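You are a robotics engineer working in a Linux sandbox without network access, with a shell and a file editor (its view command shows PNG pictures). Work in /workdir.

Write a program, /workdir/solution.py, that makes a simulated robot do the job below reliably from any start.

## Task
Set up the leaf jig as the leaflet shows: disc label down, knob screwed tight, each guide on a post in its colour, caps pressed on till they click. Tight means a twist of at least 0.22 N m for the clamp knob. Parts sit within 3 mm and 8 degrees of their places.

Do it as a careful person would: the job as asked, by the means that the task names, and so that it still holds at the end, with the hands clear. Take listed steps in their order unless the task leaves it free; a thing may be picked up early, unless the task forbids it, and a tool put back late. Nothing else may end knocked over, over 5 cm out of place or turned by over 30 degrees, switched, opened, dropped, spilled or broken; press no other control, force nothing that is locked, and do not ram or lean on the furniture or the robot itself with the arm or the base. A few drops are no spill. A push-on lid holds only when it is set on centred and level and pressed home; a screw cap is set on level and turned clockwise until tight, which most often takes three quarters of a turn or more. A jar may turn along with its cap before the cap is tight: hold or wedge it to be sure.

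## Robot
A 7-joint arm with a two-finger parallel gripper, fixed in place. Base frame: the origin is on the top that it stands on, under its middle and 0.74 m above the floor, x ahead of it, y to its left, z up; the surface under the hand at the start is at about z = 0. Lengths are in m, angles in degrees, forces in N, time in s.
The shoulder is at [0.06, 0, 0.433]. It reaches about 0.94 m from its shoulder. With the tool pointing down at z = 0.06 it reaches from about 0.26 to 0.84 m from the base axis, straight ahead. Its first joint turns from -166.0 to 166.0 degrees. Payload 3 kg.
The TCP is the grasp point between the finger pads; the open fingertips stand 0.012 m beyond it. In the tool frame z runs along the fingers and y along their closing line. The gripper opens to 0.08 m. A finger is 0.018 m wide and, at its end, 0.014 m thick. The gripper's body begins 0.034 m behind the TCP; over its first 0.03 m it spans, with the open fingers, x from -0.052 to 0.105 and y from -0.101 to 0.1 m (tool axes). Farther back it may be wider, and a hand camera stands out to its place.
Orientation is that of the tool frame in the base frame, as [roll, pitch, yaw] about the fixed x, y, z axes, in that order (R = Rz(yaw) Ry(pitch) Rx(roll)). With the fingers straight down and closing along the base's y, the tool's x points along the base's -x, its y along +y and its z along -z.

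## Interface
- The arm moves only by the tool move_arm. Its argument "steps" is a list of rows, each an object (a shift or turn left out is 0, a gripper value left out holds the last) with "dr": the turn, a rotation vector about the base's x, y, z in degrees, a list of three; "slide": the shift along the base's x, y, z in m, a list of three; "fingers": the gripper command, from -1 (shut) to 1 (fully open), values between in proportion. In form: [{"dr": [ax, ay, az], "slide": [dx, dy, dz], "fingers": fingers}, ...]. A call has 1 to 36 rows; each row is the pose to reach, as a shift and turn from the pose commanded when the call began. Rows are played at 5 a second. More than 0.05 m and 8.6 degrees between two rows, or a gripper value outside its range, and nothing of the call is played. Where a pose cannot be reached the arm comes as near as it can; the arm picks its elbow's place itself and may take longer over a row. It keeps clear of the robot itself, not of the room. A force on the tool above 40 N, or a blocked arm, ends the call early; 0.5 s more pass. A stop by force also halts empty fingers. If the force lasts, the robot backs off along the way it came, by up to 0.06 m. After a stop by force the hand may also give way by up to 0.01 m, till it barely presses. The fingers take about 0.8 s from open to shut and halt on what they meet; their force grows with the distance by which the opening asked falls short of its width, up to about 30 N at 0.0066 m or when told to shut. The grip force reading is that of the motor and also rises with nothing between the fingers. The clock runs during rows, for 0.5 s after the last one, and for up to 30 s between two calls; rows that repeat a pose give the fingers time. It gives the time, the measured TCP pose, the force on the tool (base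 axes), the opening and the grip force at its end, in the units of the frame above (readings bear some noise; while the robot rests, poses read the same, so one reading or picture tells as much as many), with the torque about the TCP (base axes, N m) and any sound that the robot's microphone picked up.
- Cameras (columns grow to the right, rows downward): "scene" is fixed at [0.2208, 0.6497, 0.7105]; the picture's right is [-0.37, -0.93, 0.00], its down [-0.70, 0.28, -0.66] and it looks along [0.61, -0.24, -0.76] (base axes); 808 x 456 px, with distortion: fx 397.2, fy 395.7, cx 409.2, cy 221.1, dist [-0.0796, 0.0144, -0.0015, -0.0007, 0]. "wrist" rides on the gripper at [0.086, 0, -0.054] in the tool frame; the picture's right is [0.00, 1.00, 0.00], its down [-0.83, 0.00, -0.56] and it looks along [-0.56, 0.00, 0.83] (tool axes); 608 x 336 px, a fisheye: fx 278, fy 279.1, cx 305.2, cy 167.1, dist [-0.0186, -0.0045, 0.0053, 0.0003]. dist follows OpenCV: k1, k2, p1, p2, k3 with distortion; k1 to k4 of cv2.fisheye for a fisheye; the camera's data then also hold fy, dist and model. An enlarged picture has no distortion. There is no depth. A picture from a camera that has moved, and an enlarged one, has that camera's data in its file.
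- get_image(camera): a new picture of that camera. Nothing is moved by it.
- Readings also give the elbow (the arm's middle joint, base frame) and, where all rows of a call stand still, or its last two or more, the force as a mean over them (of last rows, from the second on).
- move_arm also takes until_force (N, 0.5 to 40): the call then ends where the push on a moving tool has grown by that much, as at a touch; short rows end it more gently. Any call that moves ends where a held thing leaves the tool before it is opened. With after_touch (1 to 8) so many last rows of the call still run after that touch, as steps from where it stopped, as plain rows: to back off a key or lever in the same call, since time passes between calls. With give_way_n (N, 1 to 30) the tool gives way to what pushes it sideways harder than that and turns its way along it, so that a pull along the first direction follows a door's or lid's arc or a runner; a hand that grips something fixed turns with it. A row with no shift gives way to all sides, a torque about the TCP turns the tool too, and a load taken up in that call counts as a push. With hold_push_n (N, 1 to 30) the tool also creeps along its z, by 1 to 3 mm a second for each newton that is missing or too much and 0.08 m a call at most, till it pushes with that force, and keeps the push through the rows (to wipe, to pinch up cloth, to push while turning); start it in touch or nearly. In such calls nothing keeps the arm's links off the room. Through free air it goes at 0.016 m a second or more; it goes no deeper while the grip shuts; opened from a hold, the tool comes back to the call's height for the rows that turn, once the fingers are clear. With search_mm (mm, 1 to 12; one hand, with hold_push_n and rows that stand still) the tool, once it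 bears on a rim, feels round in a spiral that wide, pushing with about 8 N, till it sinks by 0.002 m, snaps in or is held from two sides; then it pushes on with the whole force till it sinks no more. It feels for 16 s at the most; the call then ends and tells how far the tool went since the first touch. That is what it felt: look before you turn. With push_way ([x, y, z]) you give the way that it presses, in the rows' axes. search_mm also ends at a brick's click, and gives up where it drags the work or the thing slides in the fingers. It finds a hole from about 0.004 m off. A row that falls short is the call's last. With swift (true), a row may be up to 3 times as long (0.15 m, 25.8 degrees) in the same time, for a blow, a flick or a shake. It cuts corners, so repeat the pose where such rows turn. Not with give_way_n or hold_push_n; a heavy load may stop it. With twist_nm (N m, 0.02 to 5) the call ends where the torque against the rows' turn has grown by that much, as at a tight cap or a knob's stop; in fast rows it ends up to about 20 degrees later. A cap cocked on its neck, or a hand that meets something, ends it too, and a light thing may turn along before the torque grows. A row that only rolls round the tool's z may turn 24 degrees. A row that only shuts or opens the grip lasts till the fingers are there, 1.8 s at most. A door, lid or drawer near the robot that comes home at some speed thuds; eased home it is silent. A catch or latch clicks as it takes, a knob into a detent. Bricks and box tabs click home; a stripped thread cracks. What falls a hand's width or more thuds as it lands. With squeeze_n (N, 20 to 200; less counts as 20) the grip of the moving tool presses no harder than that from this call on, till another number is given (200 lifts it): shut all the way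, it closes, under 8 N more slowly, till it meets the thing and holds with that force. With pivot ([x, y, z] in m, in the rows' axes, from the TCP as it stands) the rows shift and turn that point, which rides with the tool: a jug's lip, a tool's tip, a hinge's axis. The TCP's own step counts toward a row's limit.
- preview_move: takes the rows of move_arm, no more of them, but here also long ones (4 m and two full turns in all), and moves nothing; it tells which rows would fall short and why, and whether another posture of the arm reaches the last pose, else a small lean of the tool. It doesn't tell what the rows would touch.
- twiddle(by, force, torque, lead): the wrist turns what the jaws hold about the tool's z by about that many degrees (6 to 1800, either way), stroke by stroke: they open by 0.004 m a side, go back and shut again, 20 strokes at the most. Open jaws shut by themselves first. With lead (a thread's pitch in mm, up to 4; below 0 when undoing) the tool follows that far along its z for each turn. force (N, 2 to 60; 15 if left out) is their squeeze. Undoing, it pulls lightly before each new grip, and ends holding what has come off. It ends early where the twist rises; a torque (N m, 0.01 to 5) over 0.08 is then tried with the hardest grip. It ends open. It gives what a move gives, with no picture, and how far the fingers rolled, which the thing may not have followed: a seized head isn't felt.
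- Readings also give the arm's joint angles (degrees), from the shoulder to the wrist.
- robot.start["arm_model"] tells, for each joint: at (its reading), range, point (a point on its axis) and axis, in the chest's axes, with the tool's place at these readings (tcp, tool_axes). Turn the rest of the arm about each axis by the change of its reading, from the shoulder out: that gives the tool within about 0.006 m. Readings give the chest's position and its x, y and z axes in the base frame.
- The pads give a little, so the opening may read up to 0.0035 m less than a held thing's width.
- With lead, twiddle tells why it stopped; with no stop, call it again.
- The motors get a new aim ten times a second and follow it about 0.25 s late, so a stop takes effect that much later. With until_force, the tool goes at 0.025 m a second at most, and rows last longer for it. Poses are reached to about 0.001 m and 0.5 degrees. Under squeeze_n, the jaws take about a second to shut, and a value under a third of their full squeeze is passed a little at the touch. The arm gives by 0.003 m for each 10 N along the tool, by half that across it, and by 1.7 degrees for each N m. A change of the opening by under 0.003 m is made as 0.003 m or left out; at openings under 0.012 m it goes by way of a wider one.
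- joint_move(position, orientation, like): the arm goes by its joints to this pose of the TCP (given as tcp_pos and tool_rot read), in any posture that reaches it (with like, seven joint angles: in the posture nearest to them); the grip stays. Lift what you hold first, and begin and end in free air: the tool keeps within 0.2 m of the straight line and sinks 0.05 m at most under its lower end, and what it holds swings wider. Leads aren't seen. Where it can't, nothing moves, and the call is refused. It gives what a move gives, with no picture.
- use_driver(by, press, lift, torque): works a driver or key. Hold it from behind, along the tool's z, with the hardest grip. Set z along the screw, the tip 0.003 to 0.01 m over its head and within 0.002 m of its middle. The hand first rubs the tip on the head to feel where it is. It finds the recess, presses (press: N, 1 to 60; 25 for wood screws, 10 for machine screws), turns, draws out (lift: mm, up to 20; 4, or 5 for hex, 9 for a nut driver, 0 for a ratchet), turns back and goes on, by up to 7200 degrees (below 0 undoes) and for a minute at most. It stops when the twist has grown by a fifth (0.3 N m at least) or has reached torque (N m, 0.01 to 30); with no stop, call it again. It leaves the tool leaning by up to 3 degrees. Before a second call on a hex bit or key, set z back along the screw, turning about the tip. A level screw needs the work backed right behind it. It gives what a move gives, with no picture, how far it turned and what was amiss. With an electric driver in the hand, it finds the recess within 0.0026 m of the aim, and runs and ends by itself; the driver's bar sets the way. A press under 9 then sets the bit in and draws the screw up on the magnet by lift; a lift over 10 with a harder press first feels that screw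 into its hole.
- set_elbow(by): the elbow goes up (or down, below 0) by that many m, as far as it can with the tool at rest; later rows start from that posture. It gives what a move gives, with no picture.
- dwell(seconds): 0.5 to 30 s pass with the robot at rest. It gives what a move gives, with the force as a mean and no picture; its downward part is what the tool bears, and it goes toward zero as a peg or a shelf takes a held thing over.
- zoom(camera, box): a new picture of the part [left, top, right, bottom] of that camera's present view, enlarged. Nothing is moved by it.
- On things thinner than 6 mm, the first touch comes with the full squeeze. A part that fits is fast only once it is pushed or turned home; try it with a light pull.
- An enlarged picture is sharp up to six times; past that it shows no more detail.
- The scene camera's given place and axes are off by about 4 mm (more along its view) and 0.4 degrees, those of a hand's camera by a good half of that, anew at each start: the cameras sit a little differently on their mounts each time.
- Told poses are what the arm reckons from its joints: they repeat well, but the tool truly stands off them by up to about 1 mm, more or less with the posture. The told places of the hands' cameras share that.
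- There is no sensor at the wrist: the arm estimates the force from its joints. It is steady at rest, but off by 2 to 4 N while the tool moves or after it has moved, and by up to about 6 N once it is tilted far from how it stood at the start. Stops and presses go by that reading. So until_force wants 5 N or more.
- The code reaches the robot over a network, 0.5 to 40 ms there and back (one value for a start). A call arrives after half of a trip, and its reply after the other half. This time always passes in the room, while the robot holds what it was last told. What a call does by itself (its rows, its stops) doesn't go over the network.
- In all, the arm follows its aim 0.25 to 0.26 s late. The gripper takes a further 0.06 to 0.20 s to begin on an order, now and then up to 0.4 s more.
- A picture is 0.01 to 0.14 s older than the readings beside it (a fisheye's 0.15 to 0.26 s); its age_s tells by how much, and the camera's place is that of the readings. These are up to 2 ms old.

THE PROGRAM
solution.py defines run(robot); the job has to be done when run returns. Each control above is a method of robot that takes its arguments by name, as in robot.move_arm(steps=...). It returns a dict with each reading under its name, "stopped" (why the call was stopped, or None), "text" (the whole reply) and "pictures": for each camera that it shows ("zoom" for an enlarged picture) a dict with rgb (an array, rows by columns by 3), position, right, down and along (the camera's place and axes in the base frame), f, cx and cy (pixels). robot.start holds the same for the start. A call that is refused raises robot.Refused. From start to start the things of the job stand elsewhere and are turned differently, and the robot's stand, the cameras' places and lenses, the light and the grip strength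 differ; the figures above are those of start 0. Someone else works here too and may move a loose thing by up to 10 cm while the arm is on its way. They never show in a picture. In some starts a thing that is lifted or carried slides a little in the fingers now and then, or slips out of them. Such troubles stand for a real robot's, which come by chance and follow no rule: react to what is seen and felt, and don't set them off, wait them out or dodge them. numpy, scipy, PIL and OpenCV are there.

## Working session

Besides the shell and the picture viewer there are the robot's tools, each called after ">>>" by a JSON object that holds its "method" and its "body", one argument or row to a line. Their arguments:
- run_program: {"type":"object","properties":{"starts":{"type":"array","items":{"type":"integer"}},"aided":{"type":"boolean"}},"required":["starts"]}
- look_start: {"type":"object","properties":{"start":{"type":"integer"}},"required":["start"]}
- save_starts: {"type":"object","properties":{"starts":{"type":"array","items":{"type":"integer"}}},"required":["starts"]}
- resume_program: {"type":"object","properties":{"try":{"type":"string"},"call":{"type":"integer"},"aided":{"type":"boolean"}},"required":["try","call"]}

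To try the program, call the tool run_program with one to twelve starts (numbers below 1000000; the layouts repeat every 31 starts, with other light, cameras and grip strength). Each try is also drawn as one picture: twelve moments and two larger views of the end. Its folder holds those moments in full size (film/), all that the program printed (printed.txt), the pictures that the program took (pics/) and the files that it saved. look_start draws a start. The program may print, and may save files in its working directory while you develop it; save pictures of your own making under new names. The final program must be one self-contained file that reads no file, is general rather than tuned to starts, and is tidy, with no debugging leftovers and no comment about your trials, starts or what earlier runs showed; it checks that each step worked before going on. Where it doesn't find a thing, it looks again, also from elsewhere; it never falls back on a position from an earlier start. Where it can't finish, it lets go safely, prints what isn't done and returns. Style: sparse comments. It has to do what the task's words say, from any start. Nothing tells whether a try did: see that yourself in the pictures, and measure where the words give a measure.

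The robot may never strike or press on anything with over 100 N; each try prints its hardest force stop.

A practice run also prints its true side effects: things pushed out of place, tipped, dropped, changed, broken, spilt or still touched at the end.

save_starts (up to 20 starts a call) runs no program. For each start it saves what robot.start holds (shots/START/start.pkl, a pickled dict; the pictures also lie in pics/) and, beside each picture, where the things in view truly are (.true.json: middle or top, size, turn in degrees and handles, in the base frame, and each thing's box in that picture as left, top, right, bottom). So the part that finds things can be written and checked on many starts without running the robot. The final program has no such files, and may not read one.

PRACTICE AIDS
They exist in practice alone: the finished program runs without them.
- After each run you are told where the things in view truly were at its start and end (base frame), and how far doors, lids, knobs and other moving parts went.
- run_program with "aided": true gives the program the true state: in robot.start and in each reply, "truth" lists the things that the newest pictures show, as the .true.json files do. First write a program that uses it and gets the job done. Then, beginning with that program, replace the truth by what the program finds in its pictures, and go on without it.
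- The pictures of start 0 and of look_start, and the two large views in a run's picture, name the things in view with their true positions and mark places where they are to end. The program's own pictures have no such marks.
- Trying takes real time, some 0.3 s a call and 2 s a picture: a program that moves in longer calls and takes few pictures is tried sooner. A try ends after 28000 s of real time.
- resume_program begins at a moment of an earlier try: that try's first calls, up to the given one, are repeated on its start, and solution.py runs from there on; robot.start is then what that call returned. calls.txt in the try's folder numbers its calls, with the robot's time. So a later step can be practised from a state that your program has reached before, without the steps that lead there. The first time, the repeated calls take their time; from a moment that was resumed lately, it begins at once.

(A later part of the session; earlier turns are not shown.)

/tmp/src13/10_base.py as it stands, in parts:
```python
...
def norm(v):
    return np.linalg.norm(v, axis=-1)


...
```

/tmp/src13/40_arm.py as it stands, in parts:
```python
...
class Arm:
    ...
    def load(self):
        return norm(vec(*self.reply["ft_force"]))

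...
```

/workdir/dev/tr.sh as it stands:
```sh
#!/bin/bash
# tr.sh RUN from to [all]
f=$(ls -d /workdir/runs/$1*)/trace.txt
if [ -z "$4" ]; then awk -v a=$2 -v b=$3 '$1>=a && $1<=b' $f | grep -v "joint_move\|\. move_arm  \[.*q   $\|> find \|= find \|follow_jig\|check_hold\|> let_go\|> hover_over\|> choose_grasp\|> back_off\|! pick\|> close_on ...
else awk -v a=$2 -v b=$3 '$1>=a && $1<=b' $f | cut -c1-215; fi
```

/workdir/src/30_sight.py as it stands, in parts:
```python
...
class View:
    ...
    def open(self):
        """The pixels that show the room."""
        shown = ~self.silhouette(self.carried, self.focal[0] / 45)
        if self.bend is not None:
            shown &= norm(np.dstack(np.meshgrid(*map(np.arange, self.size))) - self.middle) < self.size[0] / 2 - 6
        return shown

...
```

View /tmp/m0.png

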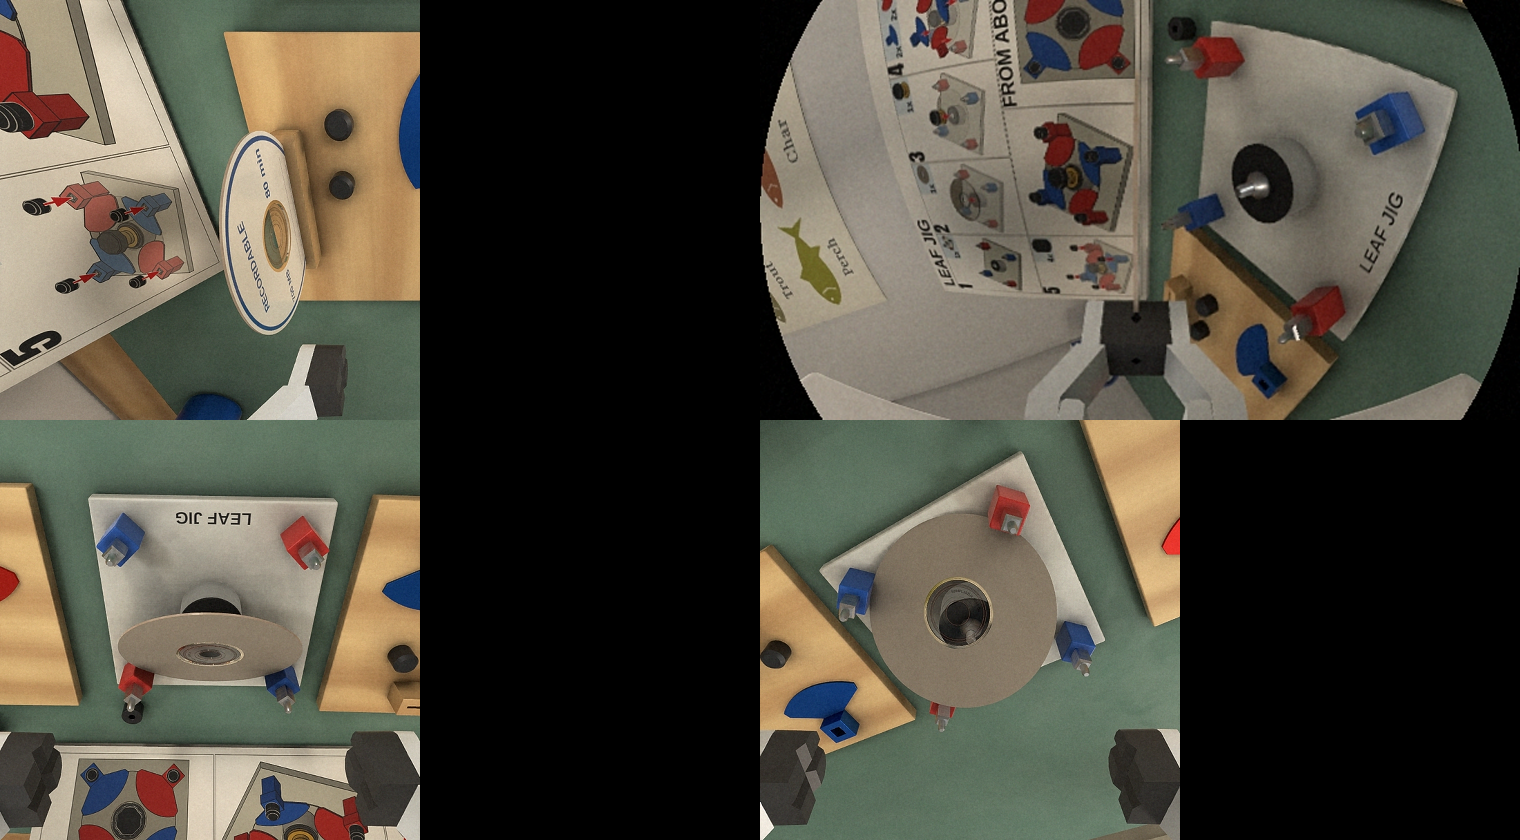

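```bash
cd /workdir/dev && cat > t9.py <<'EOF'
import sys,glob,pickle,numpy as np
from scipy.spatial.transform import Rotation as Ro
np.set_printoptions(suppress=True,precision=0)
for run in sorted(glob.glob('/workdir/runs/'+sys.argv[1]+'*')):
    rec=pickle.load(open(run+'/replies.pkl','rb')); last=None; prev=None; carries=0; out=[]
    for n,x in enumerate(rec):
        if not n or isinstance(x[2],str): continue
        r=x[2]
        if 'tcp_pos' in r:
            last=r
            if r['gripper_force']<8: prev=None
            if r['stopped'] and 'left the tool' in r['stopped']: out.append(f"  {n} DROP {x[0]} at {np.array(r['tcp_pos'])*1000} w {r['width']} gf {r['gripper_force']} heard {r.get('heard')}")
        elif r.get('truth') and last and last['gripper_force']>8:
            R=Ro.from_euler('xyz',last['tool_rot'],degrees=True).as_matrix(); p=np.array(last['tcp_pos'])
            t=min(r['truth'],key=lambda t:np.linalg.norm(t['centre']-p) if 'board' not in t['name'] else 9)
            h=(t['centre']-p)@R*1000
            if prev is None: carries+=1
            if 'disc' in t['name']: prev=np.array([0,0,57.]),n,-R[2]
            if prev is not None and np.linalg.norm(h-prev[0])>2.2: out.append(f"  {prev[1]}-{n} {t['name']} slid {h-prev[0]} now {h} tilt {t.get('tilt')} g {-R[2]*10} w {last['width']}")
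            prev=h,n,-R[2]
    print(run[-12:],'carries',carries); print('\n'.join(out)) if out else 0
EOF
python3 t9.py 014; grep -h "= check_hold" ../runs/014*/trace.txt | awk '$4>0.0015' | wc -l; grep "= check_hold" ../runs/014*/trace.txt | awk '$5>0.0025'
```

```text
s/014_start0 carries 3
s/014_start1 carries 9
  468-473 black post cap slid [0. 0. 2.] now [-0. -0. 10.] tilt 1 g [ 0. -0. 10.] w 0.0172
/014_start10 carries 1
  97-97 recordable disc slid [-0.  1.  8.] now [-0.  1. 65.] tilt 30 g [0. 9. 5.] w 0.0
/014_start12 carries 1
/014_start15 carries 13
  325 DROP move_arm at [248. 720.  66.] w 0.0 gf 22.1 heard None
  332-335 red arc guide slid [14. 26. -4.] now [-34.  10. 153.] tilt 15 g [ 0. -0. 10.] w 0.0
  337-341 black post cap slid [58. 25.  8.] now [ 24.  35. 161.] tilt 180 g [-0. -0. 10.] w 0.0
  357 DROP joint_move at [249. 547. 130.] w 0.0 gf 22.0 heard thud
  355-361 red arc guide slid [-41.  37. 143.] now [-60.  37. 144.] tilt 0 g [-6.  0.  8.] w 0.0
  363-366 black post cap slid [56. 20.  6.] now [ -4.  57. 149.] tilt 0 g [-0. -0. 10.] w 0.0
  368-372 red arc guide slid [-14. -44.  -1.] now [-18.  12. 148.] tilt 0 g [ 0.  0. 10.] w 0.0
/014_start18 carries 11
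  99-99 recordable disc slid [ 1. -1.  2.] now [ 1. -1. 59.] tilt 30 g [-0.  9.  5.] w 0.0007
s/014_start2 carries 1
s/014_start3 carries 12
s/014_start4 carries 11
s/014_start5 carries 12
s/014_start6 carries 12
  413-419 black post cap slid [-0. -2. -1.] now [ 4. -1.  7.] tilt 1 g [4. 0. 9.] w 0.0168
  637 DROP move_arm at [489. 250. 281.] w 0.0 gf 31.9 heard thud
  636-642 black post cap slid [  71. -200.  182.] now [  71. -199.  189.] tilt 0 g [-6.  0.  8.] w 0.0
  642-645 orange club t-shirt slid [-233.   82.  -39.] now [-162. -117.  150.] tilt None g [-6. -0.  8.] w 0.0
  647-651 orange club t-shirt slid [ 98. 236. 120.] now [-63. 119. 270.] tilt None g [ 0. -0. 10.] w 0.0
  653-656 black post cap slid [ 273. -144.  -18.] now [210. -25. 252.] tilt 0 g [-0. -0. 10.] w 0.0
  658-662 black post cap slid [-272.   24.  -95.] now [-62.  -2. 157.] tilt 88 g [-6.  0.  8.] w 0.0
  664-670 black post cap slid [8. 5. 2.] now [-54.   3. 160.] tilt 88 g [ 0.  0. 10.] w 0.0
  672-675 black post cap slid [-99.  -6. 141.] now [-153.   -2.  300.] tilt 88 g [-0. -0. 10.] w 0.0
  677-683 black post cap slid [ 139.   39. -170.] now [-14.  37. 130.] tilt 0 g [-6. -0.  8.] w 0.0
  685-689 blue arc guide slid [18. -1. -6.] now [  4.  36. 124.] tilt 1 g [ 0. -0. 10.] w 0.0
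  691-695 black post cap slid [-18. -37. -13.] now [-14.  -1. 111.] tilt 0 g [ 0. -0. 10.] w 0.0
  697-700 blue arc guide slid [-24. -14.  21.] now [-38. -16. 132.] tilt 1 g [-6.  0.  8.] w 0.0
  702-705 black post cap slid [ 63.  45. -21.] now [ 25.  29. 111.] tilt 0 g [-0. -0. 10.] w 0.0
  707-711 blue arc guide slid [-64. -24.  14.] now [-39.   5. 125.] tilt 1 g [-0. -0. 10.] w 0.0
  713-716 black post cap slid [-21.  41. -26.] now [-61.  47.  99.] tilt 0 g [-6. -0.  8.] w 0.0
  716-719 clamp knob slid [ -8. -22.   1.] now [-69.  25. 100.] tilt 0 g [-6. -0.  8.] w 0.0
  721-724 black post cap slid [ 19. -62.  11.] now [-50. -37. 111.] tilt 0 g [ 0.  0. 10.] w 0.0
  726-730 black post cap slid [ 7. 75. -1.] now [-43.  38. 110.] tilt 0 g [ 0. -0. 10.] w 0.0
  732-736 black post cap slid [-19. -38.  47.] now [-62.   0. 158.] tilt 88 g [-6. -0.  8.] w 0.0
  738-744 black post cap slid [ 5. -1.  2.] now [-57.  -1. 160.] tilt 88 g [-0. -0. 10.] w 0.0
  746-753 black post cap slid [1. 4. 0.] now [-56.   3. 160.] tilt 88 g [-0.  0. 10.] w 0.0
  755-760 clamp knob slid [-24.  15. -68.] now [-80.  18.  92.] tilt 0 g [-6. -0.  8.] w 0.0
  762-765 black post cap slid [ 38. -36.  19.] now [-42. -18. 111.] tilt 0 g [ 0.  0. 10.] w 0.0
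  767-771 black post cap slid [-16.  43.  -0.] now [-58.  25. 111.] tilt 0 g [-0. -0. 10.] w 0.0
  773-776 orange club t-shirt slid [ 102. -170.   83.] now [  44. -144.  194.] tilt None g [-6. -0.  8.] w 0.0
  778-782 orange club t-shirt slid [-166.  325.    3.] now [-122.  180.  197.] tilt None g [-0. -0. 10.] w 0.0
  784-787 orange club t-shirt slid [ 150. -157.   73.] now [ 27.  23. 270.] tilt None g [ 0.  0. 10.] w 0.0
  789-793 orange club t-shirt slid [ -47. -145. -119.] now [ -19. -122.  151.] tilt None g [-6.  0.  8.] w 0.0
  795-799 orange club t-shirt slid [-99. 246. 119.] now [-118.  124.  270.] tilt None g [-0.  0. 10.] w 0.0
  801-805 orange club t-shirt slid [ -62.  -87. -140.] now [-180.   37.  130.] tilt None g [ 0.  0. 10.] w 0.0
  807-811 clamp knob slid [123.  10. -22.] now [-57.  47. 108.] tilt 0 g [-6.  0.  8.] w 0.0
  813-817 blue arc guide slid [ 31. -96.  17.] now [-26. -49. 124.] tilt 1 g [-0. -0. 10.] w 0.0
  819-823 black post cap slid [  3.  33. -14.] now [-23. -16. 111.] tilt 0 g [ 0.  0. 10.] w 0.0
  825-828 blue arc guide slid [-25.  29.  14.] now [-48.  13. 125.] tilt 1 g [-6.  0.  8.] w 0.0
  830-833 black post cap slid [ 73. -37. -14.] now [ 25. -25. 110.] tilt 0 g [ 0.  0. 10.] w 0.0
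  835-839 blue arc guide slid [-82.  12.  14.] now [-56. -12. 124.] tilt 1 g [-0.  0. 10.] w 0.0
  841-845 black post cap slid [28. 31. -3.] now [-28.  19. 121.] tilt 0 g [-6. -0.  8.] w 0.0
  847-851 black post cap slid [-43. -31. -11.] now [-71. -11. 111.] tilt 0 g [ 0. -0. 10.] w 0.0
  853-857 clamp knob slid [ 71. -28.   4.] now [  0. -39. 114.] tilt 0 g [ 0.  0. 10.] w 0.0
  859-863 orange club t-shirt slid [-87. 208. 175.] now [-86. 169. 289.] tilt None g [-2. -0. 10.] w 0.0
  863-866 black post cap slid [ 101. -175.   52.] now [ 15.  -6. 341.] tilt 88 g [-2.  0. 10.] w 0.0
  866-869 black post cap slid [-287.   59. -111.] now [-272.   53.  231.] tilt 0 g [-2. -0. 10.] w 0.0
  869-872 black post cap slid [ 187. -107.   39.] now [-85. -54. 270.] tilt 0 g [-2. -0. 10.] w 0.0
  872-875 black post cap slid [117.  28.  25.] now [ 31. -26. 295.] tilt 0 g [-2.  0. 10.] w 0.0
  875-879 black post cap slid [-328. -127.  -70.] now [-297. -153.  225.] tilt 0 g [-2. -0. 10.] w 0.0
  879-882 black post cap slid [147. 131.  31.] now [-149.  -23.  256.] tilt 0 g [-2.  0. 10.] w 0.0
  882-885 black post cap slid [86. 83. 19.] now [-64.  60. 275.] tilt 0 g [-2.  0. 10.] w 0.0
  885-888 black post cap slid [215.   2.  46.] now [152.  62. 321.] tilt 0 g [-2. -0. 10.] w 0.0
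  888-891 black post cap slid [-295. -100.  -12.] now [-143.  -38.  309.] tilt 88 g [-2. -0. 10.] w 0.0
  891-894 orange club t-shirt slid [184. -96.   8.] now [  41. -134.  316.] tilt None g [-2. -0. 10.] w 0.0
  894-898 black post cap slid [ -93.  178. -212.] now [-53.  43. 105.] tilt 0 g [-6.  0.  8.] w 0.0
  900-903 black post cap slid [22. -1.  6.] now [-31.  42. 111.] tilt 0 g [ 0.  0. 10.] w 0.0
  905-910 black post cap slid [ 79. -69.  -0.] now [ 48. -27. 111.] tilt 0 g [-0.  0. 10.] w 0.0
  912-916 black post cap slid [-114.   49.  -15.] now [-66.  22.  96.] tilt 0 g [-6.  0.  8.] w 0.0
  918-922 clamp knob slid [46.  4. 18.] now [-20.  26. 115.] tilt 0 g [-0. -0. 10.] w 0.0
  924-928 black post cap slid [ 21. -61.  -4.] now [  1. -35. 110.] tilt 0 g [-0. -0. 10.] w 0.0
  930-933 orange club t-shirt slid [ -64. -108.   10.] now [ -63. -143.  121.] tilt None g [-6.  0.  8.] w 0.0
  935-939 orange club t-shirt slid [  3. 257. 150.] now [-61. 114. 271.] tilt None g [-0. -0. 10.] w 0.0
  941-944 black post cap slid [ 272. -152.  -20.] now [211. -38. 251.] tilt 0 g [ 0.  0. 10.] w 0.0
  946-951 black post cap slid [-405.   47. -241.] now [-194.    9.   10.] tilt 0 g [-6.  0.  8.] w 0.0
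  953-957 black post cap slid [280. -31. 241.] now [ 85. -22. 251.] tilt 0 g [ 0. -0. 10.] w 0.0
  959-962 black post cap slid [-138. -195.   -0.] now [ -53. -216.  251.] tilt 0 g [ 0. -0. 10.] w 0.0
  964-968 orange club t-shirt slid [-81. 421.  27.] now [-134.  204.  278.] tilt None g [-2.  0. 10.] w 0.0
  968-971 black post cap slid [  65. -196.   46.] now [-69.   9. 324.] tilt 88 g [-2.  0. 10.] w 0.0
  971-974 orange club t-shirt slid [169. 131.   5.] now [ 99. 140. 329.] tilt None g [-2.  0. 10.] w 0.0
  974-977 black post cap slid [-277. -155.  -79.] now [-177.  -15.  250.] tilt 0 g [-2. -0. 10.] w 0.0
  977-980 black post cap slid [120.   2.  26.] now [-57. -13. 276.] tilt 0 g [-2. -0. 10.] w 0.0
  980-983 black post cap slid [194.  -4.  42.] now [137. -17. 318.] tilt 0 g [-2. -0. 10.] w 0.0
  983-987 black post cap slid [-373.  -68.  -80.] now [-236.  -85.  238.] tilt 0 g [-2.  0. 10.] w 0.0
  987-990 black post cap slid [169.  95.  36.] now [-67.  10. 274.] tilt 0 g [-2.  0. 10.] w 0.0
  990-993 black post cap slid [101.  63.  22.] now [ 35.  73. 296.] tilt 0 g [-2. -0. 10.] w 0.0
  993-996 orange club t-shirt slid [-170. -278.  -17.] now [-135. -204.  279.] tilt None g [-2. -0. 10.] w 0.0
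  996-999 black post cap slid [ 70. 198.  46.] now [-66.  -6. 325.] tilt 88 g [-2.  0. 10.] w 0.0
  999-1002 orange club t-shirt slid [ 163. -132.    4.] now [  98. -139.  329.] tilt None g [-2. -0. 10.] w 0.0
  1002-1007 orange club t-shirt slid [-227.  337.  -48.] now [-129.  198.  281.] tilt None g [-2. -0. 10.] w 0.0
  1007-1010 black post cap slid [  67. -191.   44.] now [-62.   7. 325.] tilt 88 g [-2.  0. 10.] w 0.0
  1010-1013 orange club t-shirt slid [166. 133.   5.] now [104. 140. 330.] tilt None g [-2. -0. 10.] w 0.0
  1013-1016 black post cap slid [-272. -160.  -77.] now [-168.  -20.  253.] tilt 0 g [-2.  0. 10.] w 0.0
  1016-1019 black post cap slid [118.   5.  25.] now [-50. -14. 278.] tilt 0 g [-2.  0. 10.] w 0.0
  1019-1022 black post cap slid [194.   0.  41.] now [145. -14. 319.] tilt 0 g [-2.  0. 10.] w 0.0
  1022-1026 black post cap slid [-386.  -78.  -81.] now [-241.  -92.  238.] tilt 0 g [-2.  0. 10.] w 0.0
  1026-1029 black post cap slid [167. 100.  35.] now [-74.   8. 272.] tilt 0 g [-2.  0. 10.] w 0.0
  1029-1032 black post cap slid [101.  65.  22.] now [ 27.  73. 294.] tilt 0 g [-2. -0. 10.] w 0.0
  1032-1035 orange club t-shirt slid [-166. -281.  -16.] now [-139. -208.  278.] tilt None g [-2. -0. 10.] w 0.0
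  1035-1038 black post cap slid [ 67. 200.  45.] now [-72.  -9. 323.] tilt 88 g [-2.  0. 10.] w 0.0
  1038-1041 orange club t-shirt slid [ 165. -129.    5.] now [  93. -137.  328.] tilt None g [-2.  0. 10.] w 0.0
  1041-1046 orange club t-shirt slid [-183.  308.  -38.] now [-90. 170. 289.] tilt None g [-2. -0. 10.] w 0.0
  1046-1049 black post cap slid [  98. -176.   51.] now [  8.  -5. 340.] tilt 88 g [-2.  0. 10.] w 0.0
  1049-1052 black post cap slid [-286.   65. -111.] now [-277.   59.  230.] tilt 0 g [-2. -0. 10.] w 0.0
  1052-1055 black post cap slid [ 186. -111.   39.] now [-92. -52. 269.] tilt 0 g [-2.  0. 10.] w 0.0
  1055-1058 black post cap slid [118.  26.  25.] now [ 27. -26. 293.] tilt 0 g [-2. -0. 10.] w 0.0
  1058-1062 black post cap slid [-319. -122.  -66.] now [-292. -148.  227.] tilt 0 g [-2.  0. 10.] w 0.0
  1062-1065 black post cap slid [147. 127.  30.] now [-145.  -21.  257.] tilt 0 g [-2.  0. 10.] w 0.0
  1065-1068 black post cap slid [88. 82. 19.] now [-56.  61. 276.] tilt 0 g [-2. -0. 10.] w 0.0
  1068-1071 black post cap slid [216.   1.  45.] now [159.  63. 322.] tilt 0 g [-2.  0. 10.] w 0.0
  1071-1074 black post cap slid [-299.  -96.  -13.] now [-139.  -34.  309.] tilt 88 g [-2.  0. 10.] w 0.0
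  1074-1077 orange club t-shirt slid [185. -99.   9.] now [  46. -132.  318.] tilt None g [-2.  0. 10.] w 0.0
  1077-1082 orange club t-shirt slid [ -76.  -69. -173.] now [ -30. -201.  145.] tilt None g [-6.  0.  8.] w 0.0
  1082-1086 orange club t-shirt slid [-82. 386. 140.] now [-111.  184.  284.] tilt None g [-2. -0. 10.] w 0.0
  1086-1089 black post cap slid [  81. -185.   47.] now [-30.  -1. 332.] tilt 88 g [-2. -0. 10.] w 0.0
  1089-1092 orange club t-shirt slid [157. 146.   3.] now [127. 145. 335.] tilt None g [-2. -0. 10.] w 0.0
  1092-1095 black post cap slid [-259. -181.  -74.] now [-133.  -36.  261.] tilt 0 g [-2. -0. 10.] w 0.0
  1095-1098 black post cap slid [119.  16.  25.] now [-14. -21. 285.] tilt 0 g [-2.  0. 10.] w 0.0
  1098-1101 black post cap slid [193.  16.  41.] now [179.  -5. 327.] tilt 0 g [-2.  0. 10.] w 0.0
  1101-1105 black post cap slid [-445. -110.  -94.] now [-266. -115.  233.] tilt 0 g [-2.  0. 10.] w 0.0
  1105-1108 black post cap slid [158. 111.  32.] now [-109.   -4.  265.] tilt 0 g [-2.  0. 10.] w 0.0
  1108-1111 black post cap slid [97. 73. 21.] now [-12.  69. 286.] tilt 0 g [-2. -0. 10.] w 0.0
  1111-1114 orange club t-shirt slid [-141. -292.  -10.] now [-153. -223.  275.] tilt None g [-2.  0. 10.] w 0.0
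  1114-1117 black post cap slid [ 50. 204.  41.] now [-104.  -19.  317.] tilt 88 g [-2.  0. 10.] w 0.0
  1117-1120 orange club t-shirt slid [ 174. -116.    7.] now [  70. -135.  323.] tilt None g [-2.  0. 10.] w 0.0
s/014_start7 carries 14
  286-291 red arc guide slid [-1. -0.  5.] now [ -0. -21.  13.] tilt 0 g [ 0. -0. 10.] w 0.0211
  614 DROP move_arm at [ 80. 500.  36.] w 0.0 gf 22.2 heard None
  613-619 red arc guide slid [  -7. -139.  141.] now [  -7. -140.  150.] tilt 0 g [-6. -0.  8.] w 0.0
  619-622 orange club t-shirt slid [-35.  -7. -18.] now [ -42. -147.  132.] tilt None g [-6. -0.  8.] w 0.0
  624-628 orange club t-shirt slid [-38. 273. 136.] now [-79. 126. 268.] tilt None g [-0.  0. 10.] w 0.0
  630-633 black post cap slid [ 273. -211.  -19.] now [194. -85. 249.] tilt 0 g [-0. -0. 10.] w 0.0
  635-639 black post cap slid [-217.   33. -128.] now [-23. -52. 122.] tilt 0 g [-6.  0.  8.] w 0.0
  641-645 black post cap slid [-16. 100. -13.] now [-39.  48. 109.] tilt 0 g [ 0.  0. 10.] w 0.0
  647-651 black post cap slid [ 17. -87.  -0.] now [-22. -39. 108.] tilt 0 g [-0.  0. 10.] w 0.0
11
../runs/014_start15/trace.txt: 638  = check_hold 0.0046 0.0s
../runs/014_start3/trace.txt: 438   = check_hold 0.0041 0.0s
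../runs/014_start5/trace.txt: 139  = check_hold 0.0029 0.0s
../runs/014_start6/trace.txt: 141  = check_hold 0.0028 0.0s
../runs/014_start7/trace.txt: 291   = check_hold 0.0052 0.0s
```

```bash
cd /workdir/dev && python3 - <<'EOF'
import json,numpy as np,pickle
np.set_printoptions(suppress=True,precision=2)
for s in range(31):
    st=pickle.load(open(f'/workdir/shots/{s}/start.pkl','rb')); c=st['pictures']['scene']
    import glob
    T=[t for f in glob.glob(f'/workdir/shots/{s}/pics/*.true.json') for t in json.load(open(f))['things'] if t['name']=='leaf jig base']
    if not T: print(s,'no jig',np.array(c['position'])); continue
    j=np.array(T[0]['centre'])+[0,0,.06]; d=np.array(c['position'])-j
    R=np.array([c['right'],c['down'],c['along']]); l=R@-d; u=l[:2]/l[2]*c['f']+[c['cx'],c['cy']]
    print(s,'dist %.2f el %2.0f az %4.0f'%(np.linalg.norm(d),np.degrees(np.arcsin(d[2]/np.linalg.norm(d))),(np.degrees(np.arctan2(d[1],d[0]))-T[0]['yaw']+90+180)%360-180),u.round(),c['rgb'].shape[1::-1],round(c['f']),c.get('model'),c.get('dist',[0])[:2],end=' |\n')
EOF
```

```text
0 dist 0.85 el 47 az  -14 [593. 250.] (808, 456) 397 radial [-0.08  0.01] |
1 dist 0.56 el 56 az  -47 [508. 275.] (808, 456) 368 radial [-0.08  0.01] |
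2 dist 2.11 el 44 az  -19 [182. 217.] (808, 456) 460 radial [-0.08  0.01] |
3 dist 2.26 el 27 az  -16 [175. 201.] (808, 456) 448 radial [-0.08  0.01] |
4 dist 2.28 el 36 az  -11 [193. 191.] (808, 456) 448 radial [-0.08  0.01] |
5 dist 2.14 el 40 az   -8 [186. 229.] (808, 456) 453 radial [-0.08  0.01] |
6 dist 0.65 el 73 az  -76 [512. 317.] (808, 456) 389 radial [-0.08  0.01] |
7 dist 2.21 el 37 az  -15 [178. 200.] (808, 456) 452 radial [-0.08  0.01] |
8 dist 2.02 el 47 az  -21 [188. 211.] (808, 456) 450 radial [-0.08  0.01] |
9 dist 2.07 el 44 az  -20 [176. 223.] (808, 456) 458 radial [-0.08  0.01] |
10 dist 2.03 el 44 az  -22 [187. 206.] (808, 456) 449 radial [-0.08  0.01] |
11 dist 2.15 el 43 az  -13 [182. 199.] (808, 456) 450 radial [-0.08  0.01] |
12 dist 0.93 el 42 az    2 [496. 145.] (808, 456) 362 radial [-0.08  0.01] |
13 dist 0.53 el 60 az -120 [330. 260.] (808, 456) 344 radial [-0.08  0.01] |
14 dist 0.73 el 39 az   87 [507. 359.] (808, 456) 421 radial [-0.08  0.01] |
15 dist 0.55 el 57 az  -31 [386. 233.] (808, 456) 294 radial [-0.08  0.01] |
16 dist 0.53 el 61 az  -31 [541. 352.] (808, 456) 290 radial [-0.08  0.01] |
17 dist 0.85 el 47 az  -14 [627. 234.] (808, 456) 337 radial [-0.08  0.01] |
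18 dist 0.51 el 64 az  -20 [470. 319.] (808, 456) 405 radial [-0.08  0.01] |
19 dist 0.73 el 39 az   26 [514. 318.] (808, 456) 433 radial [-0.08  0.01] |
20 dist 2.49 el 22 az   78 [647. 209.] (808, 456) 502 radial [-0.08  0.01] |
21 dist 0.68 el 67 az -120 [368. 197.] (808, 456) 392 radial [-0.08  0.01] |
22 dist 2.06 el 44 az  -22 [197. 205.] (808, 456) 443 radial [-0.08  0.01] |
23 dist 0.78 el 36 az  -87 [443. 300.] (808, 456) 340 radial [-0.08  0.01] |
24 dist 2.24 el 41 az  -11 [189. 195.] (808, 456) 452 radial [-0.08  0.01] |
25 dist 1.67 el 60 az  -42 [205. 293.] (808, 456) 493 radial [-0.08  0.01] |
26 dist 0.54 el 58 az  -81 [402. 205.] (808, 456) 298 radial [-0.08  0.01] |
27 dist 0.65 el 73 az   -5 [473. 310.] (808, 456) 391 radial [-0.08  0.01] |
28 dist 0.92 el 30 az   99 [563. 279.] (808, 456) 392 radial [-0.08  0.01] |
29 dist 0.51 el 64 az -131 [544. 384.] (808, 456) 328 radial [-0.08  0.01] |
30 dist 0.69 el 42 az  -32 [343. 210.] (808, 456) 363 radial [-0.08  0.01] |
```

```bash
cd /workdir && dev/tr.sh 014_start6 622 638 all | cut -c1-170; echo; grep -h -A1 "= choose_grasp" runs/014_start4/trace.txt | grep choose | cut -c1-200 | sed -n 4,7p; python3 - <<'EOF'
import pickle,glob,numpy as np
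for run in sorted(glob.glob('/workdir/runs/014*')):
    rec=pickle.load(open(run+'/replies.pkl','rb')); tops=[]; top=0; on=False
    for x in rec[1:]:
        r=x[2]
        if isinstance(r,str) or 'tcp_pos' not in r: continue
        if r['gripper_force']>8 and r['width']>0.0001: on=True; top=max(top,r['tcp_pos'][2])
        elif on: tops.append(round(top*1000)); top=0; on=False
    print(run[-7:],tops)
print(rec[0]['arm_model']['range'])
EOF
```

```text
 624   = examine [V,V,V] 1.3s
 624   = recognise Fit(<[490.3 242.8   8.5] tilt 87.3@94 x@-166.0> s=0.91 sup=461) 1.1s
 624     truth black post cap [-0.2  0.  -0.2] 88
 624  = find [<[490.3 242.8   8.5] tilt 87.3@94 x@-166.0>,[V,V,V]] 2.5s
 624  > choose_grasp cap <[490.3 242.8   8.5] tilt 87.3@94 x@-166.0> [V,V,V]
 624   = plan_grasps [85] 1.0s
 624  = choose_grasp [Grasp(<[489.8 250.   15.8] tilt 180.0@0 x@-86.5> open 32 inhand <[ 7.2 -0.   7.3] tilt 92.7@-180 x@90.0> cost 10.03),[ 30.  38.   0. 132.  -0.  10. 
 625  . move_arm  [436.6 224.6 168.6] F [ 1.8 -1.5 -1. ] w 0.0308 0.2 q   
 626  . joint_move  [489.6 250.2 100. ] F [0.4 0.3 0.8] w 0.0308 0.1 q [ 29  32   1 134  -2  14 -62]  
 627  . move_arm  [490.  249.6  61.2] F [ 0.3 -1.5 -0.4] w 0.0308 0.0 q   
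 629    fit Fit(<[489.7 242.6   8.6] tilt 87.6@94 x@-166.9> s=0.90 sup=172) moved [-0.6 -0.2  0.1] [-0.3  0.   0.1]
 629  > close_on cap Grasp(<[489.3 249.8  15.9] tilt 180.0@0 x@-86.5> open 32 inhand <[ 7.2 -0.   7.3] tilt 92.7@-180 x@90.0> cost 10.03)
 631   . move_arm  [489.6 249.7  61.3] F [-0.1 -1.2  0. ] w 0.0308 0.0 q   
 632   . move_arm {'until_force': 7} [489.4 249.6  15.8] F [-0.8  0.3  2. ] w 0.0308 0.2 q   
 633   . move_arm  [489.4 249.6  15.9] F [-0.9  0.1  2. ] w 0.0168 41.3 q   
 634  . move_arm  [489.8 249.7  61.1] F [ 1.7 -1.5 -1.6] w 0.0168 41.2 q   
 636  > check_hold V
 636     fit Fit(<[490.  242.1  54.7] tilt 88.2@94 x@-175.5> s=0.84 sup=89) moved [ 0.  -0.4  1.2] [-0.9 -0.   1.1]
 636  = check_hold 0.0012 0.0s
 636    held <[7.6 0.  6.2] tilt 91.7@179 x@88.9>
 636 > set_down
 637  . move_arm  [489.3 250.  281. ] F [ 0.5 -1.8 -0.9] w 0.0 31.9 q  stopped in row 9: the held thing left the tool; the commanded pose is now the measured one {'heard'
 637 ! set_down Trouble("the arm didn't get there (stopped in row 9: the held thing left the tool; the commanded pose is now the measured one)")
 637 > back_off
 638 > pick cap
 638  > find cap
 638   = best_lead [489.3 250.1  17. ] 0.0s
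 638   > examine cap [489.3 250.1  17. ]

 253  = choose_grasp [Grasp(<[267.6 303.7  26.7] tilt 179.8@-167 x@-179.0> open 36 inhand <[ 0.  -0.  14.3] tilt 180.0@-98 x@-0.0> cost 0.00),[ 55.  29.   0. 155.  -0.  -4.  55.]] 0.3s
 429  = choose_grasp [Grasp(<[220.3 782.3  26.9] tilt 172.4@76 x@-113.2> open 36 inhand <[ 4.4  0.  15. ] tilt 172.0@-180 x@90.0> cost 1.82),[78. 76. -0. 51. -0. 46. 12.]] 0.3s
 474  = choose_grasp [Grasp(<[215.2 207.2  27.6] tilt 179.9@87 x@0.1> open 36 inhand <[ 0.   0.  14.3] tilt 180.0@90 x@0.0> cost 0.00),[  53.   29.    0.  171.   -0.  -21. -127.]] 0.3s
 517  = choose_grasp [Grasp(<[199.7 618.2  26.8] tilt 179.7@-121 x@-30.3> open 36 inhand <[ 0.   0.  14.3] tilt 180.0@90 x@90.0> cost 0.00),[ 77.  49.   0. 103.   0.  29. -73.]] 0.3s
_start0 [220, 250, 130]
_start1 [220, 130, 130, 130, 131, 130, 100, 100, 101]
start10 [220, 77]
start12 [280]
start15 [220, 130, 220, 130, 22, 130, 130, 250, 220, 220, 220, 220, 220]
start18 [220, 130, 100, 131, 130, 221, 170, 220, 101, 100, 172]
_start2 [220]
_start3 [221, 131, 130, 130, 130, 130, 220, 100, 220, 220, 220, 220]
_start4 [220, 250, 130, 130, 130, 100, 130, 100, 100, 220, 100]
_start5 [220, 130, 130, 130, 130, 130, 220, 220, 100, 220, 100, 220]
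_start6 [220, 130, 130, 100, 130, 130, 100, 100, 220, 100, 220, 61]
_start7 [220, 401, 221, 131, 130, 130, 100, 131, 101, 100, 220, 220, 220, 100]
[[-164.0, 164.0], [-99.0, 99.0], [-164.0, 164.0], [6.0, 174.0], [-164.0, 164.0], [-33.0, 179.0], [-209.0, 119.0]]
```

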